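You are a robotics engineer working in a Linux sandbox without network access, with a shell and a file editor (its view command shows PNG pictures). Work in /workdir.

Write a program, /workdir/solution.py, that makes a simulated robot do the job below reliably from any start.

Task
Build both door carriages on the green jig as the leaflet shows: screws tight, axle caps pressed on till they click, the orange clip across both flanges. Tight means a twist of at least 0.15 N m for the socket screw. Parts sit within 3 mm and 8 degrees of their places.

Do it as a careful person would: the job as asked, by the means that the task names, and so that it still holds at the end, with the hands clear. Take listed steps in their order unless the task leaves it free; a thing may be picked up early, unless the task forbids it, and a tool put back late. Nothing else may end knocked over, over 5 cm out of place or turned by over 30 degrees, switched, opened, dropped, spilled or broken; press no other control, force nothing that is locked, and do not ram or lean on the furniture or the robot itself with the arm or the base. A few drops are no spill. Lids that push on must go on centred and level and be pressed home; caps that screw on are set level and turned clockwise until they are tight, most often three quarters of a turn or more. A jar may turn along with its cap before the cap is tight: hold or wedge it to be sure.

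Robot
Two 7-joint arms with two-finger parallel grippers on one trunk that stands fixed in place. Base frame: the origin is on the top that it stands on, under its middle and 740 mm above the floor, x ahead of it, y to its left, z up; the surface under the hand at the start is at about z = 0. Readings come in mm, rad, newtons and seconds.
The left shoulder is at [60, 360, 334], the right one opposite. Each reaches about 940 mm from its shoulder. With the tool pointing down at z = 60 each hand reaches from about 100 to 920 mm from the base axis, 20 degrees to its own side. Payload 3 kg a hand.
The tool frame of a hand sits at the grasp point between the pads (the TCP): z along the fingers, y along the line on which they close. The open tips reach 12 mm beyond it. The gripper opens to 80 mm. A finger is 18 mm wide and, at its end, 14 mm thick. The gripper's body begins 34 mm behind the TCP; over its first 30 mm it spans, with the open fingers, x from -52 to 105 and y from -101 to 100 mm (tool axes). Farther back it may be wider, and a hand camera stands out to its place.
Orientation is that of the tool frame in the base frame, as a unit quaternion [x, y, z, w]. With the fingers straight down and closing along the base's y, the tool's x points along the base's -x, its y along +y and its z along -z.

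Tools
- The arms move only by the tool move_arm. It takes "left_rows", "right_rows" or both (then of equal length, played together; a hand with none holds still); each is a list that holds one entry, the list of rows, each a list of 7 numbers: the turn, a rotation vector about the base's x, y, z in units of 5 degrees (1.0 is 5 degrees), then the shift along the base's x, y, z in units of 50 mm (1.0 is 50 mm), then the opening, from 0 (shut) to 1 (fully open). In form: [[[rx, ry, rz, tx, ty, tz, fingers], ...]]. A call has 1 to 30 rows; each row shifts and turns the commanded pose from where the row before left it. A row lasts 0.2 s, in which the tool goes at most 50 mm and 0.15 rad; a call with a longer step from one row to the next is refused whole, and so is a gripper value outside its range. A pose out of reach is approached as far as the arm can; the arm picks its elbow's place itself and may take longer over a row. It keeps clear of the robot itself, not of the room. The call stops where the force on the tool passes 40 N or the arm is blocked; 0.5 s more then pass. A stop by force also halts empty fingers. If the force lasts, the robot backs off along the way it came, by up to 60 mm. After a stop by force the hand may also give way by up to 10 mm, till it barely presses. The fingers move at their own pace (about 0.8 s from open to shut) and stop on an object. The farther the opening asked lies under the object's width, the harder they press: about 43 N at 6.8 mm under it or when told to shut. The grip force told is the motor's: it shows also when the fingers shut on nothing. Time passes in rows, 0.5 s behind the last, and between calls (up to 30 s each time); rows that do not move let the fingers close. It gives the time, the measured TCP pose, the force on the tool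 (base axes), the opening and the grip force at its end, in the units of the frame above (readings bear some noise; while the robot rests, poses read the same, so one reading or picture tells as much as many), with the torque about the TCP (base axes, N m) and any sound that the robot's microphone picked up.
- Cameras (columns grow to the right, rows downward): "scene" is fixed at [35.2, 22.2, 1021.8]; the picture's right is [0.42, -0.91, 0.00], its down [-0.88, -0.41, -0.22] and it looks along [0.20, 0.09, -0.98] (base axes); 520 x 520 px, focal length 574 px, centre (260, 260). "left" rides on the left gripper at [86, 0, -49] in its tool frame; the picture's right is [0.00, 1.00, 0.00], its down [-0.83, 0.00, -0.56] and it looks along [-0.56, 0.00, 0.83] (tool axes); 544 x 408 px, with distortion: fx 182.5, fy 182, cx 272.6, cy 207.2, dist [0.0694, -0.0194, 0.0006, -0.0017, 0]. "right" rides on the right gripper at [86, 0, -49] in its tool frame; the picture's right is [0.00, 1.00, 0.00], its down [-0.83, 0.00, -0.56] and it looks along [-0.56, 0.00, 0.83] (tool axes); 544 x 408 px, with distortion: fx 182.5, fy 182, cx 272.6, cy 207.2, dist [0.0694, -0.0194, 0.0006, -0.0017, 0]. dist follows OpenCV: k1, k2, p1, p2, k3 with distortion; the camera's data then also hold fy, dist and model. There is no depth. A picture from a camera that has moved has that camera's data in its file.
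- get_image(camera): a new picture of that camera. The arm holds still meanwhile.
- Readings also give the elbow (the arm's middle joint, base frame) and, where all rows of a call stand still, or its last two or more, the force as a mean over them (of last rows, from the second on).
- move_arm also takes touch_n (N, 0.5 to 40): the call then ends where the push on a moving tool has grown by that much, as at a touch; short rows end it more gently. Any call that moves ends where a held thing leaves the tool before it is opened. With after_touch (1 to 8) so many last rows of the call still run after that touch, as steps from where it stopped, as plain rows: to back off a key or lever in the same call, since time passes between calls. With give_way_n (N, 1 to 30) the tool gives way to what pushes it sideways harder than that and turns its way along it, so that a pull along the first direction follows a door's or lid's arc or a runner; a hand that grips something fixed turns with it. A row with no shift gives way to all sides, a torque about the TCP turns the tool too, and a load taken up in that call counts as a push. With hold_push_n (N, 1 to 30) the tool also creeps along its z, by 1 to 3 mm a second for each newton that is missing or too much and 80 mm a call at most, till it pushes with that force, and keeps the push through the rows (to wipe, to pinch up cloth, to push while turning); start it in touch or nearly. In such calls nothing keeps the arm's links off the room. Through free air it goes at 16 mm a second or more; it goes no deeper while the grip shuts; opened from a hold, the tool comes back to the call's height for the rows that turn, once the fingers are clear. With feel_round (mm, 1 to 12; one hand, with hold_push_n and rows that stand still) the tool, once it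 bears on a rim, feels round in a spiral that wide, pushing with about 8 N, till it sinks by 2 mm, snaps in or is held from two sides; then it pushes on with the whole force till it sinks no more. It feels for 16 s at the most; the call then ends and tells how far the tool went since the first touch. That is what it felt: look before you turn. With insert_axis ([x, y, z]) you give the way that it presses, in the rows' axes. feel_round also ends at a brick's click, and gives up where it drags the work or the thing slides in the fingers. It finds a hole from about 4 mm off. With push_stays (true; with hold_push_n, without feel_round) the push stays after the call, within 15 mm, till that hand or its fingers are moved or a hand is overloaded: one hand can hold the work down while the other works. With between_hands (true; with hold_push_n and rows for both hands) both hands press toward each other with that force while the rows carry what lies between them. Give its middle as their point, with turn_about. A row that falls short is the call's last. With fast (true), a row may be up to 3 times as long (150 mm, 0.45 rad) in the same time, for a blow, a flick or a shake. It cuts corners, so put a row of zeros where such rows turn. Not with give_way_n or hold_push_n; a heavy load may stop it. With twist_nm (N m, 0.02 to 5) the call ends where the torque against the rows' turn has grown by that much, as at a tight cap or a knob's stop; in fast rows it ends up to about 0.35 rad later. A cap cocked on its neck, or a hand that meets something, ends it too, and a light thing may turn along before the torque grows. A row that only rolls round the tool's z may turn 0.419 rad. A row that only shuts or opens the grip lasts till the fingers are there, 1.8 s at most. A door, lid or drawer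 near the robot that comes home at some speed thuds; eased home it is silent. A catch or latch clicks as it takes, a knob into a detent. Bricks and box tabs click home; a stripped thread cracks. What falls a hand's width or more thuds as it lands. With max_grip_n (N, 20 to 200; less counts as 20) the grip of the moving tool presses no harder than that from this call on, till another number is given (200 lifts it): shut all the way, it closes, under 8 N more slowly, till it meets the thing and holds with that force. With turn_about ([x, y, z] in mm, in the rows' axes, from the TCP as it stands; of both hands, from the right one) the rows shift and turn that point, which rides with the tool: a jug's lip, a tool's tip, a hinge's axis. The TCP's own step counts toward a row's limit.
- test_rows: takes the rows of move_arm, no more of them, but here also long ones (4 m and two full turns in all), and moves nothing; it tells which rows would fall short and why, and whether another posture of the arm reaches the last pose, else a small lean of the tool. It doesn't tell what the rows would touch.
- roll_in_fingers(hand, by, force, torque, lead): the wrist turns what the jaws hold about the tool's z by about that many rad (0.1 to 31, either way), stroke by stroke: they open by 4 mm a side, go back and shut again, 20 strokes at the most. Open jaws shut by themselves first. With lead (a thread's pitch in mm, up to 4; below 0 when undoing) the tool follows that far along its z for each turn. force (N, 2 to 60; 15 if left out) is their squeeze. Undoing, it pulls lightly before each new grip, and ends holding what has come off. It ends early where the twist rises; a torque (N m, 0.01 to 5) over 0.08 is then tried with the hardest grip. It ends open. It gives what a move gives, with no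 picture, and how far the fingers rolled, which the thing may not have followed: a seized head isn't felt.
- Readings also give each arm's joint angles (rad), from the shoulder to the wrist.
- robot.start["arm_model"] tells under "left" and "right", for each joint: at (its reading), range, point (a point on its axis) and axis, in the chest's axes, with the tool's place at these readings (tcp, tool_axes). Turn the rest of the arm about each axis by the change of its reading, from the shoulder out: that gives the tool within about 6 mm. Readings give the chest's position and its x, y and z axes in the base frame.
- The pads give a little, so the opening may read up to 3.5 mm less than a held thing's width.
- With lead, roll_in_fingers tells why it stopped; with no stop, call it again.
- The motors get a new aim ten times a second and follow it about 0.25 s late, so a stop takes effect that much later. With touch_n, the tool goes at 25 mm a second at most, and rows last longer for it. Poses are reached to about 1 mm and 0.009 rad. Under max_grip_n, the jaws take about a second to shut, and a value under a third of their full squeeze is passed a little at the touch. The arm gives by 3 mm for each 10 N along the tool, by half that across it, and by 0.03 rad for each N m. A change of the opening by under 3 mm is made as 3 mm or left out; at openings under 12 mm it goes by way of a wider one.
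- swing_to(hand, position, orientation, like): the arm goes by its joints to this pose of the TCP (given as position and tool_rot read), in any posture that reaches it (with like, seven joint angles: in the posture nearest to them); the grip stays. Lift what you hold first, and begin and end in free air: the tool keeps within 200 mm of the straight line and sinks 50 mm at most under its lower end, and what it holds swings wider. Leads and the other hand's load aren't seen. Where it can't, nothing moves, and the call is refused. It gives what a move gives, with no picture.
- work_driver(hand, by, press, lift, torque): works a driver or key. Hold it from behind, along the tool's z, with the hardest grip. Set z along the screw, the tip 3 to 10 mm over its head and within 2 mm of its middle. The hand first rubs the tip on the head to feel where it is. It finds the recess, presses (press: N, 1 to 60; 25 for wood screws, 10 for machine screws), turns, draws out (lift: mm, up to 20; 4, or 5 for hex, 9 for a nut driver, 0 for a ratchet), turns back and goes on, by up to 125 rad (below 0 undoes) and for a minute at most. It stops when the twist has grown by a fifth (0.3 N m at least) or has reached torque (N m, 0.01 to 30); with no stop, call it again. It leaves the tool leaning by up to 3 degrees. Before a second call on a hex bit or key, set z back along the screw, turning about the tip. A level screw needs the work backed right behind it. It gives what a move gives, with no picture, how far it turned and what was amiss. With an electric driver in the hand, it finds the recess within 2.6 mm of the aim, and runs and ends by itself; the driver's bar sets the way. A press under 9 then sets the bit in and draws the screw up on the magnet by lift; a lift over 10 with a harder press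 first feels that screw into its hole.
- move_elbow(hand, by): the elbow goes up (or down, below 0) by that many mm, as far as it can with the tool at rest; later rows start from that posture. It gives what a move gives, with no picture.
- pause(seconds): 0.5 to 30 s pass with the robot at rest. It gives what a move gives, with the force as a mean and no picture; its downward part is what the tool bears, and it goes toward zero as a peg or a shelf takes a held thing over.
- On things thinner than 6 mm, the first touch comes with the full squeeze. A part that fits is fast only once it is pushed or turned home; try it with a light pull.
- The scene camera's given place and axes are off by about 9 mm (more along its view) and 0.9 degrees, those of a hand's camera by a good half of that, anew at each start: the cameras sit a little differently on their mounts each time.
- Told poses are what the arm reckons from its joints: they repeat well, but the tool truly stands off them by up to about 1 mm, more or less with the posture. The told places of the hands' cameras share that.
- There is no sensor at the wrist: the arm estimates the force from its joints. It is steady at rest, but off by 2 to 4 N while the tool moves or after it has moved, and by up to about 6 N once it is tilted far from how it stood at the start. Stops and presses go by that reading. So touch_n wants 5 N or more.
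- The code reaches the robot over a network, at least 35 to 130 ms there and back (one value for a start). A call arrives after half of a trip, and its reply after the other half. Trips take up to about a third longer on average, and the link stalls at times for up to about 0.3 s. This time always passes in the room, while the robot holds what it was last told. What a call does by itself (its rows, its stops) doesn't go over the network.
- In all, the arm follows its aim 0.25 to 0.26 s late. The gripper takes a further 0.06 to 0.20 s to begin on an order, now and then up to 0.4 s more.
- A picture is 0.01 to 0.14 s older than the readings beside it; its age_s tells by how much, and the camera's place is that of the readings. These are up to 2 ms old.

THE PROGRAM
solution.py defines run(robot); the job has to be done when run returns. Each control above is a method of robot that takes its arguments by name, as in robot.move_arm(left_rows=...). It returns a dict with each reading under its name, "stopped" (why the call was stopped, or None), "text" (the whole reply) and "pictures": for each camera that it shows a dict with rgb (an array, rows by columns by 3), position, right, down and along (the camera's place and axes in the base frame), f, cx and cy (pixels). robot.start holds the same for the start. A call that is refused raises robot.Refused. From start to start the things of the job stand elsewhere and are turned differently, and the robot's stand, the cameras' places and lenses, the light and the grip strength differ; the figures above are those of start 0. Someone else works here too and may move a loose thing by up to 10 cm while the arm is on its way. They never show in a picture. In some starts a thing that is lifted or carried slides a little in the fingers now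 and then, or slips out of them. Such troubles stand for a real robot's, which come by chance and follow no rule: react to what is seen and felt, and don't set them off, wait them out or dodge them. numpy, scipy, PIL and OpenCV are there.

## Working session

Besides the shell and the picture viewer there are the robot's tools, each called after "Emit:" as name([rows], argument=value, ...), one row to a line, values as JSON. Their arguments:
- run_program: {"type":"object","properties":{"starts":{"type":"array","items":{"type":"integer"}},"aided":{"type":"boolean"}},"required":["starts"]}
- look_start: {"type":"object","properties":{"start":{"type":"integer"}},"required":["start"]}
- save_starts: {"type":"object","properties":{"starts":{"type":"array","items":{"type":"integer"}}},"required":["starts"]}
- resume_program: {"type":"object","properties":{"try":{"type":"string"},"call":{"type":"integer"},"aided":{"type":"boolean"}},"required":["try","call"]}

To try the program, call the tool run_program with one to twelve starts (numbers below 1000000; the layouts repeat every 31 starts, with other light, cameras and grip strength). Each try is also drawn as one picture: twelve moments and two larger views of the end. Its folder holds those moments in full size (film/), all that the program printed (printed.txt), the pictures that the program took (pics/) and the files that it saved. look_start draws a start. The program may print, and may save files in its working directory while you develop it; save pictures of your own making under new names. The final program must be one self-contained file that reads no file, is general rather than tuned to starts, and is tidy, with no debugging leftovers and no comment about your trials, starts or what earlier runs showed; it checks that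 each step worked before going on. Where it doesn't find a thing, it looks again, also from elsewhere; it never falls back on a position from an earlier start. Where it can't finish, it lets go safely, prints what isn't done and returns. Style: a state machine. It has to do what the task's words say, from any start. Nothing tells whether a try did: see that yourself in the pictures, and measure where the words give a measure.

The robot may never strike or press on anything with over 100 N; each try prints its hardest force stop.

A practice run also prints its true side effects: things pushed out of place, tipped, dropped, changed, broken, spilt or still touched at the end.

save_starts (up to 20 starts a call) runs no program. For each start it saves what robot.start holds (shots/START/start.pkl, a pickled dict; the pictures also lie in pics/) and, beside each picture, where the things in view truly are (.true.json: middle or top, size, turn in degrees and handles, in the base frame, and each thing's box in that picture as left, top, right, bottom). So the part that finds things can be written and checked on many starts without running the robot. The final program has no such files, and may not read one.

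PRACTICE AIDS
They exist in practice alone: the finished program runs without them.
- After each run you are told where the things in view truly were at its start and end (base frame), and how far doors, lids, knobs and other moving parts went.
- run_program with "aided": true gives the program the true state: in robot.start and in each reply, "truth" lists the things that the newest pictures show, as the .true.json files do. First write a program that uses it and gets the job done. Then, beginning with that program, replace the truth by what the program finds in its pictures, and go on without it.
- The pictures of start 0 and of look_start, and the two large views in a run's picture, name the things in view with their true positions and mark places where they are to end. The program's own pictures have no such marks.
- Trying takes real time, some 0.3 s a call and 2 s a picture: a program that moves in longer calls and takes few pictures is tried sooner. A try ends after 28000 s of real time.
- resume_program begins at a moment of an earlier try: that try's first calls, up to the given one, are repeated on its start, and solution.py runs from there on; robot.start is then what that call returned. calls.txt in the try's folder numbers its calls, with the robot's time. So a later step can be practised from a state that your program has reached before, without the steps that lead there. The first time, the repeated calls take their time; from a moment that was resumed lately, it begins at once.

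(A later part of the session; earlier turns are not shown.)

```bash
cd /workdir; cat src/50_chain.py src/55_room.py
```

```text
# ------------------------------------------------------------------------------------------ kinematics

def ball_row(start, end, radius, count):
    return [(*point, radius) for point in np.linspace(start, end, count)]


def finger_points():
    """Outline of the finger on the +y side, for a shut gripper."""
    points = [(x, y, TIP) for x in np.linspace(-9, 9, 4) for y in np.linspace(0, 14.5, 4)]
    for z, inner, outer in ((8, 0, 15.5), (3, 0, 16.5), (-3, 0, 18), (-10, 5, 21), (-18, 10, 25), (-27, 10, 26)):
        middle = (inner + outer) / 2
        points += [(x, y, z) for x in (-9, 9) for y in (inner, middle, outer)] + [(0, outer, z)]
    return np.array(points, float)


TIP = 12.7                      # how far the finger tips reach beyond the TCP
FINGER = finger_points()
PALM = np.array(                # gripper body, camera and wrist flange as balls in the tool frame
    [ball for x in (-15, 15) for z in (-51, -78, -105) for ball in ball_row((x, -85, z), (x, 85, z), 17, 8)]
    + ball_row((-36, -25, -56), (-36, 25, -56), 17, 3) + ball_row((-36, -25, -85), (-36, 25, -85), 17, 3)
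    + ball_row((90, -8, -48), (90, 8, -48), 17, 2) + ball_row((72, 0, -70), (42, 0, -98), 14, 3)
    + ball_row((45, -45, -135), (45, 45, -135), 30, 3) + ball_row((0, 0, -140), (0, 0, -240), 50, 4))


class Chain:
    """Kinematics of one arm; all methods work on stacks of postures."""

    def __init__(self, model, chest, sign):
        self.sign = sign
        self.rest = np.array(model['at'])
        self.low, self.high = np.array(model['range']).T
        self.points = np.array(model['point']) + chest
        self.axes = unit(np.array(model['axis']))
        self.cross = np.cross(np.eye(3)[None], self.axes[:, None])
        self.tool = rigid(np.array(model['tcp']) + chest,
                          Rotation.from_matrix(np.array(model['tool_axes']).T).as_matrix())
        self.shoulder = self.points[0]

    def forward(self, joints):
        """Tool poses, and a point and the direction of each joint's axis."""
        angles = (joints - self.rest)[:, :, None, None]
        turns = np.eye(3) + np.sin(angles) * self.cross + (1 - np.cos(angles)) * (self.cross @ self.cross)
        pose = np.tile(np.eye(4), (len(joints), 1, 1))
        rotation, shift = pose[:, :3, :3], pose[:, :3, 3]
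        points, axes = np.empty((2, len(joints), 7, 3))
        for k in range(7):
            points[:, k] = rotation @ self.points[k] + shift
            axes[:, k] = rotation @ self.axes[k]
            rotation[:] = rotation @ turns[:, k]
            shift[:] = points[:, k] - rotation @ self.points[k]
        return pose @ self.tool, points, axes

    def step_toward(self, joints, goals, damping):
        """Least joint motion toward the goals, the projector onto the arm's free motion, and the error left."""
        pose, points, axes = self.forward(joints)
        error = np.hstack([(goals[:, :3, 3] - pose[:, :3, 3]) / 1000, turn_between(pose, goals)])
        columns = np.concatenate([np.cross(axes, pose[:, None, :3, 3] - points) / 1000, axes], axis=2)
        jacobian = columns.transpose(0, 2, 1)
        pseudo = columns @ np.linalg.inv(jacobian @ columns + damping * np.eye(6))
        return (pseudo @ error[..., None])[..., 0], np.eye(7) - pseudo @ jacobian, error

    def guess(self, goals):
        """A posture with the elbow up that is near the one for each goal."""
        wrist = goals[:, :3, 3] - 207 * goals[:, :3, 2] - self.shoulder
        azimuth = np.arctan2(wrist[:, 1], wrist[:, 0])
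        yaw = np.arctan2(-goals[:, 0, 1], goals[:, 1, 1])
        reach = np.clip((norm(wrist[:, :2]) - 300) / 500, 0, 1)
        middle = (self.low[6] + self.high[6]) / 2
        roll = (self.sign * (azimuth - yaw) - middle + np.pi) % (2 * np.pi) - np.pi + middle
        zero = np.zeros(len(goals))
        return np.stack([self.sign * azimuth, reach - 0.1, zero, 2.9 - 1.7 * reach, zero, 0.3 + 0.7 * reach, roll], 1)

    def solve(self, goals, seeds=None, swivel=0.0):
        """Postures with the elbow up that reach the goals, and whether they do so inside the joints' ranges."""
        joints = self.guess(goals) if seeds is None else np.array(seeds, float)
        spare = np.array([0.1, 0.1, 0.1, 0.03, 0.15, 0.12, 0.15])
        for round_ in range(14):
            step, free, error = self.step_toward(joints, goals, 1e-3 if round_ < 6 else 1e-5)
            if round_ < 10:
                step -= np.clip(free[:, :, 2] * (joints[:, 2] - swivel)[:, None] / (free[:, 2, 2:3] + 0.05), -0.3, 0.3)
            step /= np.maximum(1, np.abs(step).max(1) / 0.6)[:, None]
            joints = np.clip(joints + step, self.low - 0.4, self.high + [0.4, 0.4, 0.4, 0.1, 0.4, 0.4, 0.4])
        inside = ((joints > self.low + spare) & (joints < self.high - spare)).all(1)
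        return joints, inside & (norm(error[:, :3]) < 5e-4) & (norm(error[:, 3:]) < 5e-3)

    def track(self, joints, poses):
        """The postures that the robot takes when it follows the poses from the given posture."""
        joints, postures = joints[None], []
        for pose in poses:
            for share in (0.5, 1.0, 1.0):
                joints = joints + share * self.step_toward(joints, pose[None], 1e-6)[0]
            postures.append(joints[0])
        return np.array(postures)

    def limbs(self, joints):
        """Tool poses, and balls (x, y, z, radius) that cover shoulder, upper arm, forearm and wrist."""
        pose, points, axes = self.forward(joints)
        shoulder, upper, elbow, wrist = points[:, 0], points[:, 2], points[:, 3], points[:, 4]
        along, side = self.sign * axes[:, 4], self.sign * axes[:, 5]
        rows = ((shoulder - 62 * axes[:, 1], shoulder + 62 * axes[:, 1], 62, 3),
                (shoulder, upper, 60, 6),
                (elbow - 58 * axes[:, 3], elbow + 58 * axes[:, 3], 58, 3),
                (wrist - 384 * along, wrist - 220 * along, 58, 4),
                (wrist - 190 * along + 50 * side, wrist - 50 * along + 90 * side, 42, 4),
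                (wrist, wrist + 80 * side, 52, 3))
        balls = [np.c_[start + (end - start) * s, np.full(len(joints), radius)]
                 for start, end, radius, count in rows for s in np.linspace(0, 1, count)]
        return pose, np.stack(balls, 1)


# ------------------------------------------------------------------------------------------------ room

FAR = 30.0                      # clearances are worked out up to this distance
UNSEEN = Kind('unseen things', [Box((-100, -900, 0), (900, 900, 108))])
UNSEEN_LEAFLET = Kind('unseen leaflet', [Box((0, -700, -300), (400, 700, 310))])


class Room:
    """What is known of the things around the robot, and how much room they leave to an arm."""

    def __init__(self):
        self.arms, self.working = [], None
        self.body = [Thing(POST, frame()), Thing(MAST, frame(-12, 0, 103, pitch=-10.5))]
        self.fixtures = [Thing(UNSEEN, frame()), Thing(UNSEEN_LEAFLET, frame(470) @ LEAN)]
        self.jig = None
        self.loose = []                         # parts that lie about
        self.fitted = []                        # parts that are in their places on the jig
        self.traces = []                        # spots near which a part went missing

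    @property
    def things(self):
        return self.fixtures + self.loose + self.fitted + ([self.jig] if self.jig else [])

    def learn_fixtures(self, views):
        """Finds the jig, the leaflet and the key in its holder; tells whether they were all there."""
        jig, key = find_fixture(JIG, views), find_fixture(KEY, views)
        leaflet = find_leaflet(views)
        if jig is None or leaflet is None:
            return False
        for camera in {view.camera for view in views}:
            own = [view for view in views if view.camera is camera]
            camera.shift = camera.shift + (jig.pose - fit_edges(jig, own, ON_TOP, rough=(3,))[0])[:3, 3] * [1, 1, 0]
        for view in views:
            view.remount()
        if jig.pose[0, 1] < 0:
            jig.pose = jig.pose @ frame(yaw=180)            # the side for the flanges is marked toward the robot
        self.jig, upright = jig, leaflet.pose @ inverse(LEAN)
        self.fixtures = [leaflet, Thing(STAND, upright), Thing(WALL, frame(upright[0, 3])), Thing(TABS, jig.pose)]
        if key is None:
            return False
        near = sorted(views, key=lambda view: norm(view.eye - key.middle))[:6]
        fits = [fit_edges(Thing(HOLDER, key.pose @ frame(yaw=yaw)), near, ON_TOP / 2, [key], fine=(5, 3, 2, 1.5))
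                for yaw in (0, 180)]
        self.fixtures += [key, Thing(HOLDER, max(fits, key=lambda fit: fit[1])[0])]
        return True

    def ground(self, view, pixel):
        """Height of the top that a thing seen at this pixel lies on."""
        for thing in self.things:
            if thing.kind in (JIG, BRACKET, BLOCK, CLIP, WHEEL, HOLDER) and thing not in self.fitted:
                base = thing.kind.solids[-1 if thing.kind is WHEEL else 0]
                top = carry(thing.pose, base.corners)[:, 2].max()
                spot = view.land(pixel, top + 5)[0] - 5 * UP
                if base.distance(carry(inverse(thing.pose), spot)) < 1.5:
                    return top
        return 0.0

    def usable(self, view):
        """Mask of the pixels in which loose parts may be looked for."""
        hidden = cover(view, self.fixtures + self.body + self.fitted + [arm.foot for arm in self.arms], 2)
        for ball in view.others:
            points = ball[:3] + ball[3] * ROUND
            if view.depth(points).min() > 10:
                view.paint(hidden, points)
        return view.open & (1 - hidden)

    def observe(self, view):
        """Brings the list of loose parts up to date with a picture; gives the parts that it shows."""
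        usable, shown = self.usable(view), []
        for kind, rests in RESTS.items():
            known = [thing for thing in self.loose if thing.kind is kind]
            solid = [thing for thing in self.things if thing.kind is not kind]
            ground = self.ground if kind is SCREW else self.table_or_jig
            sightings = [seen for seen in spot_things(view, kind, rests, usable, ground, solid)
                         if seen.sound and not (kind is SCREW and beyond_table(view, seen.thing))]
            for seen in sorted(sightings, key=lambda seen: -seen.score):
                same = min(known, key=lambda thing: norm(thing.middle - seen.thing.middle), default=None)
                apart = np.inf if same is None else norm(same.middle - seen.thing.middle)
                if apart > max(0.7 * kind.radius, 24 * (kind is SCREW)) + 3:
                    self.loose.append(seen.thing)
                    shown.append(seen.thing)
                    continue
                if seen.thing.doubt < 1.2 * same.doubt or apart > 2 + 2 * seen.thing.doubt:
                    alike = [seen.thing.pose @ frame(yaw=yaw) for yaw in range(0, 360, kind.period or 360)]
                    same.pose, same.doubt = min(alike, key=lambda pose: gap(pose, same.pose)[1]), seen.thing.doubt
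                known.remove(same)
                shown.append(same)
            for thing in known:
                if self.is_gone(thing, view, usable):
                    self.loose.remove(thing)
                    self.traces.append(thing.middle)
            if kind is BRACKET:
                usable &= 1 - cover(view, [thing for thing in shown if thing.kind is kind]) * (view.colour('black') < 0.2)
        return shown

    def refit(self, thing, view, play, rough=(), axes=np.eye(3)):
        """The thing's pose in a close view, and how well the view bears out its edges and its colour."""
        held = [Thing(arm.load.kind, view.tool @ arm.load.pose) for arm in self.arms if arm.load]
        blockers = [other for other in self.things + held if other is not thing and gap(other.pose, thing.pose)[0] > 0.01]
        pose, support = fit_edges(thing, [view], play, blockers, axes, rough)
        return Sighting(Thing(thing.kind, pose), *rate(view, Thing(thing.kind, pose), view.open), support)

    def table_or_jig(self, view, pixel):
        top = self.jig.kind.solids[0]
        on_jig = top.distance(carry(inverse(self.jig.pose), view.land(pixel, top.high[2] + 6)[0] - 6 * UP)) < 0.1
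        return top.high[2] if on_jig else 0.0

    def is_gone(self, thing, view, usable):
        """Whether the view looks well at the thing's place and does not show it there."""
        if norm(thing.middle - view.eye) > 330 or not view.shows(thing.middle[None])[0]:
            return False
        others = [other for other in self.loose if other is not thing and other.hides(thing.middle[None], view.eye)[0]]
        outline, shown = rate(view, thing, usable)
        return not others and shown > 0.7 and outline < (0.4 if norm(thing.middle - view.eye) < 200 else 0.1)

    @staticmethod
    def hand_balls(opening, load):
        """Fingers, carried part and gripper in the tool frame, swollen by the room that each of them needs."""
        finger = FINGER + [0, opening / 2, 0]
        small = [finger, finger * [1, -1, 1]] + ([] if load is None else [load.skin[::len(load.kind.skin) // 70 + 1]])
        small = np.vstack(small)
        return np.c_[small, np.full(len(small), 1.0)], PALM + [0, 0, 0, 3]

    def clearance(self, arm, joints, opening, load=None, skip=()):
        """For each posture, the room left around the arm in mm; below 0 it is too close to something.

        An arm that is not the one at work is judged as if the other arm had been parked for it.
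        """
        poses, limbs = arm.chain.limbs(joints)
        small, palm = self.hand_balls(opening, load)
        hand = np.vstack([small, palm])
        centres = np.concatenate([carry(poses, hand[:, :3]), limbs[:, :, :3]], 1)
        radii = np.r_[hand[:, 3], limbs[0, :, 3] + 5]
        big = slice(len(small), None)
        room = np.full(centres.shape[:2], FAR)
        room[:, big] = np.minimum(centres[:, big, 2] - radii[big], FAR)
        room[:, :len(small)][centres[:, :len(small), 2] < -0.5] = -FAR
        for thing in self.things + self.body + [other.foot for other in self.arms]:
            if thing in skip:
                continue
            reach = thing.kind.radius + thing.kind.margin + radii + FAR
            near = ((centres - thing.middle) ** 2).sum(-1) < reach ** 2
            if thing is arm.foot:
                near[:, len(hand):len(hand) + 16] = False
            if near.any():
                left = thing.distance(centres[near]) - np.broadcast_to(radii, near.shape)[near]
                room[near] = np.minimum(room[near], left)
        least = room.min(1)
        palms = slice(len(small), len(hand))
        apart = norm(centres[:, palms, None] - limbs[:, None, :9, :3]) - radii[palms, None] - limbs[0, :9, 3]
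        least = np.minimum(least, apart.min((1, 2)) - 16)
        for other in self.arms:
            if other is not arm:
                balls = other.balls(other.parking if other is self.working else other.joints)
                balls = balls[norm(balls[:, None, :3] - centres[:, -30::2].reshape(-1, 3)).min(1) < 330]
                if len(balls):
                    apart = norm(centres[:, big, None] - balls[:, :3]) - radii[big, None] - balls[:, 3]
                    least = np.minimum(least, apart.min((1, 2)) - 15)
        return least


def beyond_table(view, thing):
    """Whether what looks like a thing on the table has the grey floor around it."""
    around = thing.middle + 24 * ROUND[ROUND[:, 2] == 0]
    floor = view.sample(np.maximum(view.colour('grey'), view.colour('black')), around)[view.shows(around)]
    return thing.middle[2] < 10 and floor.sum() > 0.55 * len(floor)


def find_fixture(kind, views):
    """The one thing of its kind that stands on the table, fitted to all views."""
    sightings = [seen for view in views for seen in spot_things(view, kind, [(LEVEL, 180)], view.open, lambda *_: 0.0)]
    best = sorted(sightings, key=lambda seen: -seen.score * seen.shown)[:3]
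    fits = [fit_edges(seen.thing, views, ON_TOP, rough=(6, 3)) for seen in best if seen.outline > 0.6]
    return Thing(kind, max(fits, key=lambda fit: fit[1])[0]) if fits else None


def find_leaflet(views):
    """The leaflet, from where its paper ends at the bottom and at the sides."""
    across, up = np.linspace(-190, 190, 16), np.linspace(30, 130, 4)
    inside = carry(LEAN, [(0, y, 14) for y in across] + [(0, 196 * side, z) for z in up for side in BOTH])
    outside = np.vstack([[(-14, y, 0) for y in across], carry(LEAN, [(0, 224 * side, z) for z in up for side in BOTH])])
    places = np.array([(x, y, 0) for x in range(440, 660, 8) for y in range(-340, 400, 12)], float)
    votes = np.zeros(len(places))
    for view in views:
        if view.eye[0] > 250 and view.pose[0, 2] > 0.1:
            image = (2 * view.colour('paper') - 1) * view.open
            for points, sign in ((inside, 1), (outside, -1)):
                votes += sign * view.sample(image, (places[:, None] + points).reshape(-1, 3)).reshape(len(places), -1).sum(1)
    if votes.max() < 40:
        return None
    start = Thing(LEAFLET, frame(*places[votes.argmax()]) @ LEAN)
    near = [view for view in views if norm(view.eye - start.pose[:3, 3]) < 480]
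    return Thing(LEAFLET, fit_edges(start, near, ON_TOP * 2, rough=(14, 8, 4), fine=())[0])
```

```bash
cd /workdir; cat src/60_arm.py
```

```text
# ---------------------------------------------------------------------------------------------- motion

STILL = (0.0,) * 6
LANES = np.arange(-6, 7) * 22.0                 # how far a carried part may pass beside the straight way
LEVELS = (20, 32, 44, 54, 62, 75, 95, 120, 150)             # how high it may pass over the table


class Blocked(Trouble):
    """The arm did not get where it was sent."""


class Dropped(Trouble):
    """The part left the fingers."""


def cheapest_lanes(costs):
    """For each stage the lane of the cheapest way through a grid of costs, from the middle lane back to it."""
    count = costs.shape[1]
    change = np.abs(np.arange(count)[:, None] - np.arange(count))
    lengths = np.where(change <= 1, np.hypot(change, 1), 1e9)
    totals, choices = np.where(np.arange(count) == count // 2, 0, np.inf), []
    for before, after in zip(costs, costs[1:]):
        options = totals + lengths * (before + after[:, None])
        totals, choices = options.min(1), [options.argmin(1), *choices]
    lanes = [count // 2]
    for choice in choices:
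        lanes.insert(0, choice[lanes[0]])
    return lanes


class Link:
    """Calls the robot and keeps its latest readings."""

    def __init__(self, robot):
        self.robot, self.readings = robot, robot.start
        self.clicks = 0                         # how many have been heard so far

    def call(self, control, **arguments):
        try:
            reply = getattr(self.robot, control)(**arguments)
        except self.robot.Refused as refusal:
            raise Blocked(f'{control} was refused: {refusal}') from None
        heard = reply['text'].partition('heard:')[2]
        self.clicks += 'snap' in heard or 'click' in heard
        if control != 'get_image':
            self.readings = reply
        return reply


class Arm:
    """Moves one arm: straight short moves, and travel along planned ways."""

    def __init__(self, link, room, side):
        start = link.robot.start
        self.link, self.room, self.side = link, room, side
        self.sign = 1 if side == 'right' else -1
        self.chain = Chain(start['arm_model'][side], np.array(start['chest position']), self.sign)
        self.foot = Thing(FOOT, frame(*self.chain.shoulder[:2]))
        self.camera = Camera()
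        self.order = float(np.clip(self.opening, 0, 80))       # the opening that the fingers are told to keep
        self.load = None                                       # the carried part, in the tool frame
        self.berth = tool_frame(*self.chain.shoulder[:2] + [185, -295 * self.sign], 270, -58 * self.sign)
        self.parking = self.chain.solve(self.berth[None])[0][0]
        room.arms.append(self)

    def reading(self, name):
        return np.array(self.link.readings[f'{self.side}_{name}'], float)

    @property
    def told(self):
        return rigid(self.reading('position'), Rotation.from_quat(self.reading('tool_rot')).as_matrix())

    @property
    def pose(self):
        return shifted(self.told @ self.camera.fingers, self.camera.lag + self.camera.shift)

    def as_told(self, pose):
        return shifted(pose, -self.camera.lag - self.camera.shift) @ inverse(self.camera.fingers)

    @property
    def joints(self):
        return self.reading('joint angles')

    @property
    def opening(self):
        return float(self.reading('opening'))

    def look(self):
        picture = self.link.call('get_image', camera=self.side)['pictures'][self.side]
        others = np.vstack([arm.balls(arm.joints) for arm in self.room.arms if arm is not self])
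        return View(self.camera, picture, self.told, self.opening, others)

    def balls(self, joints):
        pose, limbs = self.chain.limbs(joints[None])
        hand = np.array([(0, y, z, 48) for y in (-62, 0, 62) for z in (-30, -90)] + [(80, 0, -60, 35)]
                        + ball_row((0, 0, -140), (0, 0, -240), 55, 3), float)
        return np.vstack([limbs[0], np.c_[carry(pose[0], hand[:, :3]), hand[:, 3]]])

    def clearance(self, joints, opening=None, skip=()):
        return self.room.clearance(self, joints, self.opening if opening is None else opening, self.load, skip)

    def play(self, steps, **options):
        """One call with a row for each step (turn in rad, shift in mm); gives the reason if it stopped."""
        rows = [[*np.degrees(step[:3]) / 5, *step[3:] / 50, self.order / 80] for step in np.array(steps, float)]
        reply = self.link.call('move_arm', **{f'{self.side}_rows': [np.array(rows).tolist()]}, **options)
        self.check_load()
        return reply['stopped']

    def send(self, poses, rests=0, **options):
        """One call that leads the tool from where it is through the poses."""
        stops = np.array([self.told, *map(self.as_told, poses)])
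        steps = np.c_[turn_between(stops[:-1], stops[1:]), np.diff(stops[:, :3, 3], axis=0)]
        return self.play([*steps, *[STILL] * rests], **options)

    def check_load(self):
        if self.load and self.opening < 1.5:
            self.load = None
            self.room.traces.append(self.pose[:3, 3] * [1, 1, 0])
            raise Dropped('the part left the fingers')

    def move(self, poses, rests=0):
        """Follows the poses through free air."""
        for first in range(0, len(poses), 28):
            batch = poses[first:first + 28]
            stopped = self.send(batch, rests if first + 28 >= len(poses) else 0)
            if not stopped and 4 < gap(self.pose, batch[-1])[0] < 12:
                stopped = self.send(between(self.pose, batch[-1], 12, 0.12), 1)
            distance, angle = gap(self.pose, batch[-1])
            if stopped or distance > 4 or angle > 3:
                raise Blocked(stopped or f'the {self.side} arm fell short')

    def line(self, goal, step=20.0, rests=0):
        self.move(between(self.pose, goal, step, 0.12), rests)

    def withdraw(self, by, step=14.0):
        """Draws the tool back from the work; if the usual way is barred, along the fingers or straight up."""
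        start = self.pose
        for goal in backed_off(start, by), start @ frame(z=-by), shifted(start, by * UP):
            with suppress(Blocked):
                return self.line(goal, step, rests=1)
        raise Blocked(f'the {self.side} hand could not draw back')

    def settle(self, goal, step=20.0):
        """A straight move that is repeated until the tool stands well over the goal."""
        for _ in range(3):
            self.line(goal, step, rests=1)
            if norm((self.pose - goal)[:2, 3]) < 0.45:
                return

    def feel(self, goal, force=7.0, step=4.0):
        """Goes toward the goal until something pushes back with that force, and leaves no push on it."""
        poses = between(self.pose, goal, step, 0.1)
        if not any(self.send(poses[first:first + 30], touch_n=force) for first in range(0, len(poses), 30)):
            lag = (self.pose - goal)[:3, 3]
            if 1.5 < norm(lag) < 15:
                self.play([(0, 0, 0, *lag)])

    def feel_round(self, reach, force):
        """Presses the part down on a rim and circles until it sinks in."""
        self.play([STILL] * 3, hold_push_n=force, feel_round=reach, insert_axis=[0, 0, -1])

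    def roll(self, degrees, **options):
        """Turns the tool about its own z, which is clockwise from above; tells whether it was stopped."""
        count = int(abs(degrees) // 20) + 1
        return bool(self.play([[*self.told[:3, 2] * np.radians(degrees) / count, 0, 0, 0]] * count, **options))

    def grip(self, opening):
        self.order = float(np.clip(opening, 0, 80))
        if opening > 0:
            self.load = None
        self.play([STILL])

    def swing(self, pose, posture):
        """Goes to a near pose by the joints, which puts the elbow right; close to things it rises for that."""
        room = self.clearance(np.linspace(self.joints, posture, 9))
        rise = 30 * UP * (pose[2, 3] < 50 or room.min() < min(room[0], room[-1], 8) - 3)
        if rise.any():
            self.line(shifted(self.pose, rise))
        told = self.as_told(shifted(pose, rise))
        reply = self.link.call('swing_to', hand=self.side, position=told[:3, 3].tolist(), like=posture.tolist(),
                               orientation=Rotation.from_matrix(told[:3, :3]).as_quat().tolist())
        self.check_load()
        if reply['stopped']:
            raise Blocked(reply['stopped'])
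        if rise.any():
            self.line(pose)

    def stretch(self, start, end, step):
        """Postures between two others, near enough together to be rows of one call."""
        poses = self.chain.forward(np.linspace(start, end, 13))[0]
        most = max(norm(np.diff(poses[:, :3, 3], axis=0)).max() / step,
                   norm(turn_between(poses[:-1], poses[1:])).max() / 0.125, np.abs(end - start).max() / 12 / 0.2)
        return np.linspace(start, end, max(1, int(np.ceil(12 * most))) + 1)[1:]

    def detours(self, start, end):
        """Lists of postures to pass on the way, the plainest first."""
        yield []
        ends = np.array([start, end])
        poses = self.chain.forward(ends)[0]
        outward = unit((poses[:, :3, 3] - self.chain.shoulder) * [1, 1, 0])
        for height, out in ((25, 0), (60, 15), (110, 30), (110, -60), (190, 40), (190, -90)):
            raised, fine = self.chain.solve(shifted(poses, height * UP + out * outward), ends)
            if fine.any():
                yield list(raised[fine])
        random = np.random.default_rng(0)
        for count in range(150):
            vias = ends + random.normal(size=(2, 7)) * [0.35, 0.3, 0, 0.3, 0.3, 0.35, 0.6] - [0, 0.25, 0, 0, 0, 0, 0]
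            vias = np.clip(vias, self.chain.low + 0.2, self.chain.high - [0.2, 0.2, 0.2, 0.06, 0.2, 0.2, 0.2])
            yield [vias.mean(0)] if count % 3 == 0 else list(vias)

    def lattice(self, goal, end):
        """Tool poses, by stage and lane, that would rest the carried part on the table on its way to the goal."""
        start, middle = self.pose, self.load.middle
        sweep = self.chain.forward(np.linspace(self.joints, end, 12))[0]
        yaw = np.diff(np.unwrap(np.arctan2(sweep[:, 1, 1], sweep[:, 0, 1]))).sum()
        lean = turn_between(start, frame(yaw=-np.degrees(yaw)) @ goal)
        way = (carry(goal, middle) - carry(start, middle)) * [1, 1, 0]
        shares = np.linspace(0, 1, int(max(norm(way) / 22, abs(yaw) / 0.24, norm(lean) / 0.12)) + 3)[:, None]
        turns = (Rotation.from_rotvec(shares * yaw * UP) * Rotation.from_rotvec(shares * lean)).as_matrix() @ start[:3, :3]
        places = carry(start, middle) + shares * way - turns @ middle
        places[:, 2] = -(turns[:, 2] @ self.load.skin.T).min(1)
        poses = np.array([[rigid(place + lane * np.cross(UP, unit(way)), turn) for lane in LANES]
                          for place, turn in zip(places, turns)])
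        return poses, np.repeat((self.joints + shares * (end - self.joints))[:, None], len(LANES), 1)

    def low_way(self, goal, end, opening):
        """Postures that carry a part level, low and mostly over bare table, where a slip does least harm; or None."""
        poses, seeds = self.lattice(goal, end)
        below = carry(poses.reshape(-1, 4, 4), self.load.middle[None]).reshape(*poses.shape[:2], 3) * [1, 1, 0] + 4 * UP
        clutter = np.min([thing.distance(below) for thing in self.room.things], 0) < self.load.kind.radius + 8
        costs, heights, pending = np.full(clutter.shape, np.inf), np.zeros(clutter.shape), np.ones_like(clutter)
        for level in LEVELS:
            if pending.any():
                postures, fine = self.chain.solve(shifted(poses[pending], level * UP), seeds[pending], seeds[pending, 2])
                room = np.where(fine, self.clearance(postures, opening), -FAR)
                cost = 1 + (level / 40) ** 2 + 3 * clutter[pending] + np.maximum(11 - room, 0) ** 2
                cost += 40 * np.maximum(postures[:, 3] - self.chain.high[3] + 0.15, 0)
                heights[pending] = np.where(cost < costs[pending], level, heights[pending])
                costs[pending] = np.minimum(cost, costs[pending])
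                pending[pending] = room < 11
        lanes = cheapest_lanes(costs)
        stops, heights, seeds = (grid[np.arange(len(lanes)), lanes] for grid in (poses, heights, seeds))
        heights[[0, -1]] = np.maximum(heights[[0, -1]], [self.pose[2, 3], goal[2, 3]] - stops[[0, -1], 2, 3])
        heights = maximum_filter1d(heights, 3)
        stops = [self.pose, *shifted(stops, heights[:, None] * UP), goal]
        legs = [between(a, b, 32, 0.125) for a, b in zip(stops, stops[1:])]
        seeds = np.repeat(np.vstack([seeds, end]), [len(leg) for leg in legs], 0)
        path, fine = self.chain.solve(np.concatenate(legs), seeds, seeds[:, 2])
        room = self.clearance(path, opening)
        smooth = np.abs(np.diff(np.vstack([self.joints, path]), axis=0)).max() < 0.4
        return path if fine.all() and smooth and room.min() >= min(room[0] - 1, room[-1] - 1, 4) else None

    def route(self, end, opening, step):
        """Postures that lead to the end posture and keep well clear of the room."""
        start, best = self.joints, (-np.inf, None)
        ends = self.clearance(np.array([start, end]), opening)
        for count, vias in enumerate(self.detours(start, end)):
            stops = [start, *vias, end]
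            path = np.vstack([self.stretch(a, b, step) for a, b in zip(stops, stops[1:])])
            dense = np.vstack([path, (path + np.vstack([start, path[:-1]])) / 2])
            away = norm((dense[:, None] - [start, end]) * [1, 1, 0.5, 1, 0.4, 0.6, 0.3])
            wanted = np.minimum(12, (np.minimum(ends, 12) - 1 + 30 * away).min(1))
            spare = (self.clearance(dense, opening) - wanted).min()
            if spare >= 0:
                return path
            best = max(best, (spare - 0.01 * len(path), path), key=lambda entry: entry[0])
            if count > 30 and best[0] > -7:
                break
        if best[0] < -9:
            raise Blocked(f'no clear way for the {self.side} arm')
        return best[1]

    def strays(self, postures, planned):
        """How far the elbow is from its planned place; huge where a joint is at its end."""
        elbows = self.chain.forward(np.vstack([postures, planned]))[1][:, 3]
        inside = ((postures > self.chain.low + 0.01) & (postures < self.chain.high - 0.01)).all(1)
        twisted = np.abs(postures - planned)[:, [2, 4]].max(1) > 1.1
        return np.where(inside & ~twisted, norm(elbows[:len(postures)] - elbows[len(postures):]), np.inf)

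    def travel(self, goal, posture=None, opening=None):
        """Goes to the goal by a planned way, putting the elbow back wherever the robot would let it drift."""
        if posture is None:
            (posture,), (fine,) = self.chain.solve(goal[None])
            if not fine:
                raise Blocked(f'out of reach of the {self.side} arm')
        if opening is not None:
            self.order = float(opening)
        width = max(self.opening, self.order)
        path = self.low_way(goal, posture, width) if self.load else None
        if path is None:
            path = self.route(posture, width, 26.0 if self.load else 42.0)
        poses = self.chain.forward(path)[0]
        poses[-1] = goal
        done = 0
        while done < len(path):
            postures = self.chain.track(self.joints, poses[done:])
            floor = np.minimum(self.clearance(path[done:], width), 5) - 2
            fine = (self.strays(postures, path[done:]) < 110) & (self.clearance(postures, width) >= floor)
            count = len(fine) if fine.all() else int(np.argmin(fine))
            self.move(poses[done:done + count], rests=int(fine.all()))
            done += count
            if done < len(path):
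                self.swing(poses[done], path[done])
                done += 1
        if self.strays(self.joints[None], posture[None])[0] > 60:
            self.swing(goal, posture)
        if abs(self.opening - self.order) > 3 and self.order > 0:
            self.grip(self.order)

    def park(self):
        if gap(self.pose, self.berth)[0] > 10:
            self.room.working = None
            self.travel(self.berth)
```

```bash
cd /workdir; cat src/70_plan.py
```

```text
# -------------------------------------------------------------------------------------------- planning

@dataclass(eq=False)
class Place:
    """Where one part belongs: at its anchors, which are points on the places that carry it."""
    name: str
    kind: Kind
    anchors: list
    entry: float = 0.0                          # how far above its seat the part first meets what carries it
    drop: float = 0.0                           # how far above its seat it is let go
    part: Thing = None
    done: bool = False

    @property
    def seat(self):
        poses = [carrier.pose for carrier, _ in self.anchors]
        points = np.array([carry(pose, point) for pose, (_, point) in zip(poses, self.anchors)])
        along = points[-1] - points[0] if len(points) > 1 else poses[0][:3, 0]
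        return frame(*points.mean(0), np.degrees(np.arctan2(along[1], along[0])))

    @property
    def pose(self):
        return self.part.pose if self.part else self.seat

    @property
    def hover(self):
        """How far above its seat the part is clear of everything on the jig."""
        return 58 - self.seat[2, 3]


def lay_out(jig):
    """All places, in the leaflet's order."""
    base = Place('jig', JIG, [], part=jig)
    brackets = [Place(f'{side} bracket', BRACKET, [(base, (x, 1, 18))], 10) for side, x in (('left', -75), ('right', 75))]
    blocks = [Place(f'block on the {on.name}', BLOCK, [(on, (0, 7, 4))], 6) for on in brackets]
    screws = [Place(f'screw in the {on.name}', SCREW, [(on, (0, -13.5, 0))], 14, 2.2) for on in blocks]
    axles = [(f'{side} axle of the {on.name}', on, x) for on in brackets for side, x in (('left', -37), ('right', 37))]
    wheels = [Place(f'wheel on the {name}', WHEEL, [(on, (x, 15.5, 6))], 19.5, 3.5) for name, on, x in axles]
    caps = [Place(f'cap on the {name}', CAP, [(on, (x, 15.5, 19))], 7) for name, on, x in axles]
    clip = Place('clip', CLIP, [(brackets[0], (43, -31.5, 15)), (brackets[1], (-43, -31.5, 15))], 11)
    return brackets + blocks + screws + wheels + caps + [clip]


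@dataclass
class Site:
    """A spot for the fingers on a part that lies in its usual way, in the frame of the top under it."""
    x: float
    y: float
    yaw: float                                  # of the tool, which closes across that direction
    width: float
    height: float                               # of the TCP of an upright tool
    cost: float = 0.0
    fits: bool = True                           # whether the part can go to its place in this grip


SITES = {
    BRACKET: [Site(x, -31.5, 0, 4, 20.5 + 2 * (x != 0), abs(x) / 8, abs(x) < 30) for x in (0, -26, 26, -46, 46)],
    BLOCK: [Site(0, y, 90, 22, 16, abs(y) / 3) for y in (0, -14, 14)] + [Site(0, 0, 0, 51, 16, 2, False)],
    SCREW: [Site(21.6, 0, 0, 13, 14.2), Site(13, 0, 90, 27, 14.2, 3, False)],
    WHEEL: [Site(0, 0, yaw, 34, 14.5) for yaw in range(0, 180, 15)],
    CAP: [Site(0, 0, yaw, 16, 14.5) for yaw in range(0, 180, 15)],
    CLIP: [Site(x, 0, 0, 14, 16, abs(x) / 6, abs(x) < 20) for x in (0, -15, 15, -34, 34)],
}


@dataclass
class Manner:
    """A family of grips that is tried at each site."""
    tilts: tuple
    skews: tuple = (0,)                         # degrees by which the closing fingers may turn the part
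    lifts: tuple = (0, 2.5)                     # how far above the site the fingers may stay
    shorts: tuple = (0,)                        # how far short of the site they may stay
    spares: tuple = (15, 7)                     # how much wider than the part they open
    swivels: tuple = (0.0,)                     # how far the elbow is swung aside
    rise: float = 55.0                          # how far back from the grip the way in begins


FITTING = Manner((0, 11, -11), lifts=(0,))
FITTING_SCREW = Manner((45, 41, 49), lifts=(0,))
PLAIN = Manner((0, 11, -11, 22, -22, 34, 45, 55), skews=(0, 22, -22))
CRAMPED = Manner((-22, 22, 34, 45, 50, 55, 58), (0, 20, -20, 35, -35), (0,), (0, 5, 10), (8,), (0.0, 0.5, -0.5), 35.0)
PINCH = 4.0                                     # the point of the tool's z that is set over a site
STROKE = 72.0                                   # degrees that the fingers can turn a screw between flange and block


def loosened(width):
    """The opening at which the fingers just let go of a part."""
    return max(width + 6.5, 13.0)


def ground_frame(thing):
    return thing.pose @ inverse(RESTS[thing.kind][0][0])


def backed_off(poses, by):
    """Tool poses drawn back, half along the fingers and half upward."""
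    return shifted(poses, by * unit(UP - poses[..., :3, 2]))


@dataclass
class Grip:
    """One way for one arm to take a part."""
    arm: Arm
    thing: Thing
    site: Site
    local: np.ndarray                           # the tool in the frame of the top under the part
    skew: float                                 # by so many degrees the closing fingers will turn the part
    opening: float
    rise: float
    cost: float
    posture: np.ndarray = None                  # at the hover

    @property
    def pose(self):
        return ground_frame(self.thing) @ self.local

    @property
    def hover(self):
        return backed_off(self.pose, self.rise)

    @property
    def load(self):
        """The part in the tool frame, once the fingers have closed."""
        site = frame(self.site.x, self.site.y)
        turned = site @ frame(yaw=self.skew) @ inverse(site)
        return Thing(self.thing.kind, inverse(self.local) @ turned @ RESTS[self.thing.kind][0][0])


def ways_to_hold(thing, manner):
    """Sites, tool poses, skews and costs of all grips in that manner."""
    kind, fitting = thing.kind, manner in (FITTING, FITTING_SCREW)
    sites = [site for site in SITES[kind] if site.fits or not fitting]
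    flips = (0,) if manner is FITTING_SCREW else (0, 180)
    skews = (0,) if kind in (WHEEL, CAP) else manner.skews
    lifts = PLAIN.lifts if thing.pose[2, 3] > 8 else manner.lifts
    for site, flip, tilt, skew, lift, short in itertools.product(sites, flips, manner.tilts, skews, lifts, manner.shorts):
        if short > 5 and kind is not WHEEL:
            continue
        lean = np.radians(tilt)
        height = max(site.height, 1.2 + TIP * np.cos(lean) + 9 * abs(np.sin(lean))) + 0.9 * max(tilt - 52, 0) + lift
        back = PINCH * np.sin(lean) + short * np.sign(tilt)
        local = frame(site.x, site.y, height, site.yaw + flip + skew) @ tool_frame(back, 0, 0, 0, tilt)
        ideal = 45 if manner is FITTING_SCREW else 0
        yield site, local, skew, site.cost + abs(tilt - ideal) / 5 + abs(skew) / 3 + 1.5 * lift + short


class Planner:
    """Chooses grips, poses over the jig, free spots and viewpoints that the arms can reach without touching."""

    def __init__(self, room):
        self.room = room
        self.spoilt = []                        # tool poses from which a try came to nothing

    def effort(self, arm, postures, poses):
        """A cost for going to each posture: for the way, for a long reach, and for having failed there."""
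        start = arm.joints if arm is self.room.working else arm.parking
        cost = 0.5 * norm((postures - start) * [1, 1, 1, 1, 1, 1, 0.5]) + 1.5 * (arm is not self.room.working)
        cost += np.maximum(norm((poses[:, :3, 3] - arm.chain.shoulder)[:, :2]) - 650, 0) / 60
        for pose in self.spoilt:
            cost += 7 * ((norm(poses[:, :3, 3] - pose[:3, 3]) < 25) & (norm(turn_between(poses, pose)) < 0.3))
        return cost

    def free(self, arm, poses, opening, load=None, skip=(), seeds=None, swivel=0.0):
        """Postures for the tool poses, and the room around each; far below 0 where one is out of reach."""
        postures, fine = arm.chain.solve(poses, seeds, swivel)
        room = np.full(len(poses), -FAR)
        if fine.any():
            room[fine] = self.room.clearance(arm, postures[fine], opening, load, skip)
        return postures, room

    def grips(self, thing, manner, skip=()):
        """The grips on a part that touch nothing else, the best first."""
        ways, found = list(ways_to_hold(thing, manner)), []
        for arm, spare, swivel in itertools.product(self.room.arms, manner.spares, manner.swivels):
            grips = [Grip(arm, thing, site, local, skew, max(site.width + spare + abs(skew) / 2, 13), manner.rise,
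                          cost + 2.5 * (spare < 10) + 4 * abs(swivel)) for site, local, skew, cost in ways]
            for opening in {grip.opening for grip in grips}:
                found += self.sift([grip for grip in grips if grip.opening == opening], skip, swivel)
        return sorted(found, key=lambda grip: grip.cost)

    def any_grips(self, thing, skip=()):
        return self.grips(thing, PLAIN, skip) or self.grips(thing, CRAMPED, skip)

    def sift(self, grips, skip, swivel):
        arm, thing, opening = grips[0].arm, grips[0].thing, grips[0].opening
        poses = np.array([grip.pose for grip in grips])
        low, room = self.free(arm, poses, opening, skip=skip, swivel=swivel)
        good = np.flatnonzero(room >= 0)
        if not len(good):
            return []
        hovers = backed_off(poses[good], grips[0].rise)
        high, above = self.free(arm, hovers, opening, skip=skip, seeds=low[good], swivel=swivel)
        on_the_way = self.room.clearance(arm, 0.7 * low[good] + 0.3 * high, opening, skip=skip)
        others = [self.room.clearance(arm, low[good], width, skip=[thing, *skip]) for width in (grips[0].site.width, opening)]
        costs = self.effort(arm, high, hovers) + 0.6 * np.maximum(7 - np.min(others, 0), 0)
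        for index, posture, cost in zip(good, high, costs):
            grips[index].posture, grips[index].cost = posture, grips[index].cost + cost
        return [grips[index] for index in good[np.min([above - 2, on_the_way, *others], 0) >= 0]]

    def seating(self, arm, load, width, place, least=0.0):
        """The best pose for the tool with the part on its seat: cost, turn of the part, and posture above it."""
        turns = np.arange(0, 360, load.kind.period or 15)
        if not load.kind.period:
            turns = turns - heading(inverse(load.pose) @ frame(yaw=90)) + 90
        poses = np.array([place.seat @ frame(yaw=turn) @ inverse(load.pose) for turn in turns])
        low, room = self.free(arm, shifted(poses, (place.drop + 3.5 * (load.kind is SCREW)) * UP), loosened(width))
        hovers = shifted(poses, place.hover * UP)
        high, above = self.free(arm, hovers, width, load, seeds=low)
        across = np.abs(poses[:, :3, 1] @ place.seat[:3, 1])
        askew = {WHEEL: 1 - across, CAP: 1 - across, SCREW: across}.get(load.kind, 0)
        costs = 0.4 * self.effort(arm, high, hovers) + 3 * askew + 0.2 * np.maximum(10 - above, 0) - 3 * np.minimum(room, 0)
        costs[np.minimum(room, above) < least] = np.inf
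        best = np.argmin(costs)
        return costs[best], turns[best], high[best]

    def direct(self, thing, place):
        """The best grip in which the part can go straight to its place, or None."""
        best, seatings = None, {}
        for grip in self.grips(thing, FITTING_SCREW if thing.kind is SCREW else FITTING):
            if best and grip.cost > best.cost:
                break
            load = grip.load
            key = grip.arm, np.round(load.pose[:3, 0 if load.kind.period else 2:], 1).tobytes()
            if key not in seatings:
                seatings[key] = self.seating(grip.arm, load, grip.site.width, place)[0]
            grip.cost += seatings[key]
            if grip.cost < (best.cost if best else np.inf):
                best = grip
        return best

    def fetch(self, parts, place):
        """The best grip on one of the parts, and whether that part can go straight to the place in it."""
        grips = [grip for grip in (self.direct(part, place) for part in parts) if grip]
        if grips:
            return min(grips, key=lambda grip: grip.cost), True
        grips = [grip for part in parts for grip in self.grips(part, PLAIN)[:1]]
        grips = grips or [grip for part in parts for grip in self.grips(part, CRAMPED)[:1]]
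        grips = grips or [self.any_grips(other)[0] for other in map(self.in_the_way, parts) if other]
        return min(grips, key=lambda grip: grip.cost, default=None), False

    def will_be_stranded(self, thing, places):
        """Whether the parts that go on before it would leave no room to take this one."""
        room, now = self.room, (self.room.fitted, self.room.loose)
        before = places[:max(k for k, place in enumerate(places) if place.kind is thing.kind)]
        room.fitted = [Thing(place.kind, place.pose) for place in before]
        room.loose = [other for other in room.loose if other is thing or all(other.kind is not place.kind for place in before)]
        stranded = not self.grips(thing, FITTING) and not self.grips(thing, PLAIN)
        room.fitted, room.loose = now
        return stranded

    def wrench(self, screw, block):
        """Arm, tool pose and posture above it, for turning the screw with the finger tips."""
        options = []
        for arm, flip in itertools.product(self.room.arms, (90, -90)):
            pose = tool_frame(*screw[:2, 3], block[2, 3] + 30.5, heading(block) + flip)
            poses = np.array([pose @ frame(z=-up, yaw=turn) for up in (35, 0) for turn in (0, -STROKE / 2, STROKE / 2)])
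            postures, fine = arm.chain.solve(poses)
            postures, fine = arm.chain.solve(poses, postures[[0] * len(poses)])
            if fine.all():
                tight = np.maximum(6 - self.room.clearance(arm, postures[:3], 19), 0).max()
                options.append((self.effort(arm, postures[:1], poses[:1])[0] + tight, arm, pose, postures[0]))
        if not options:
            raise Trouble('the screw is out of reach')
        return min(options, key=lambda option: option[0])[1:]

    def thumb(self, top):
        """Arm, tool pose and posture above it, for pressing on a level top with the tips of the shut fingers."""
        poses = np.array([tool_frame(*top[:2, 3], top[2, 3] + TIP, heading(top) + yaw) for yaw in range(0, 360, 45)])
        options = []
        for arm in self.room.arms:
            postures, room = self.free(arm, shifted(poses, 35 * UP), 13)
            room = np.minimum(room, self.free(arm, shifted(poses, 2 * UP), 0, seeds=postures)[1])
            costs = self.effort(arm, postures, poses)
            options += [(costs[index], arm, poses[index], postures[index]) for index in np.flatnonzero(room >= 0)]
        if not options:
            raise Trouble('the cap is out of reach')
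        return min(options, key=lambda option: option[0])[1:]

    def in_the_way(self, thing):
        """A loose part without which the fingers could get at the thing, or None."""
        near = [other for other in self.room.loose if other is not thing and thing.distance(other.skin).min() < 45]
        return next((other for other in near if self.any_grips(thing, [other]) and self.any_grips(other)), None)

    def free_spot(self, arm, load, width, place):
        """Tool pose and posture above it, for laying the part where it can then be taken straight to its place."""
        rest, here, jig = RESTS[load.kind][0][0], arm.pose[:3, 3], self.room.jig.middle
        spots = np.array([(x, y, 6) for x in range(130, 540, 20) for y in jig[1] + np.arange(-340, 341, 20)])
        spots = spots[np.abs(spots[:, 1]) < 430]
        things = self.room.things + self.room.body + [other.foot for other in self.room.arms]
        room = np.min([thing.distance(spots) for thing in things], 0) - load.kind.radius
        costs = norm(spots - here) / 200 + norm(spots - jig) / 150 + np.maximum(55 - room, 0) / 10
        costs[room < 12] = np.inf
        fallback = None
        for _ in range(14):
            if not np.isfinite(costs.min()):
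                break
            spot = spots[np.argmin(costs)]
            costs[norm(spots - spot) < 50] = np.inf
            middle = frame(*-carry(rest, load.kind.middle)[:2])
            lying = np.array([frame(*spot[:2], 0, yaw) @ middle @ rest for yaw in range(0, 360, 30)])
            poses = lying @ inverse(load.pose)
            poses = shifted(poses, max(0.5 - carry(poses[0], FINGER)[:, 2].min(), 0) * UP)
            low, below = self.free(arm, shifted(poses, 3 * UP), loosened(width) + 6, load)
            high, above = self.free(arm, backed_off(poses, 45), width, load, seeds=low)
            efforts = self.effort(arm, high, poses) + 0.4 * np.maximum(8 - below, 0)
            for index in [index for index in np.argsort(efforts) if min(below[index], above[index]) >= 0.5][:4]:
                fallback = fallback or (poses[index], high[index])
                grip = self.direct(Thing(load.kind, lying[index]), place)
                if grip and grip.cost < 9:
                    return poses[index], high[index]
        if fallback is None:
            raise Trouble(f'no free spot for the {load.kind.name}')
        return fallback

    def vantage(self, point, distance, arms, unlike=None):
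        """Arm, tool pose and posture for a clear look at a point, from another side than the eye unlike; or None."""
        best = np.inf, None
        for arm in arms:
            turns = np.array([tool_frame(0, 0, 0, yaw, tilt) for yaw in range(0, 360, 30) for tilt in (15, 0, 32, -15)])
            sights = turns[:, :3, :3] @ unit(np.array([-0.45, 0, 0.89]))
            eyes = point - distance * sights
            poses = shifted(turns, eyes - turns[:, :3, :3] @ EYE)
            postures, room = self.free(arm, poses, arm.opening, arm.load)
            costs = self.effort(arm, postures, poses) + 0.3 * np.maximum(15 - room, 0) + 4 * sights[:, 2] + 4
            solid = self.room.fixtures + self.room.body + [other.foot for other in self.room.arms]
            for index in np.flatnonzero(room > 3):
                cost = costs[index] + 8 * any(thing.hides(point[None] + 5 * UP, eyes[index])[0] for thing in solid)
                if unlike is not None:
                    cost += 30 * max(0.7 - norm(unit(unlike - point) + sights[index]), 0)
                if cost < best[0]:
                    best = cost, (arm, poses[index], postures[index])
        return best[1]
```

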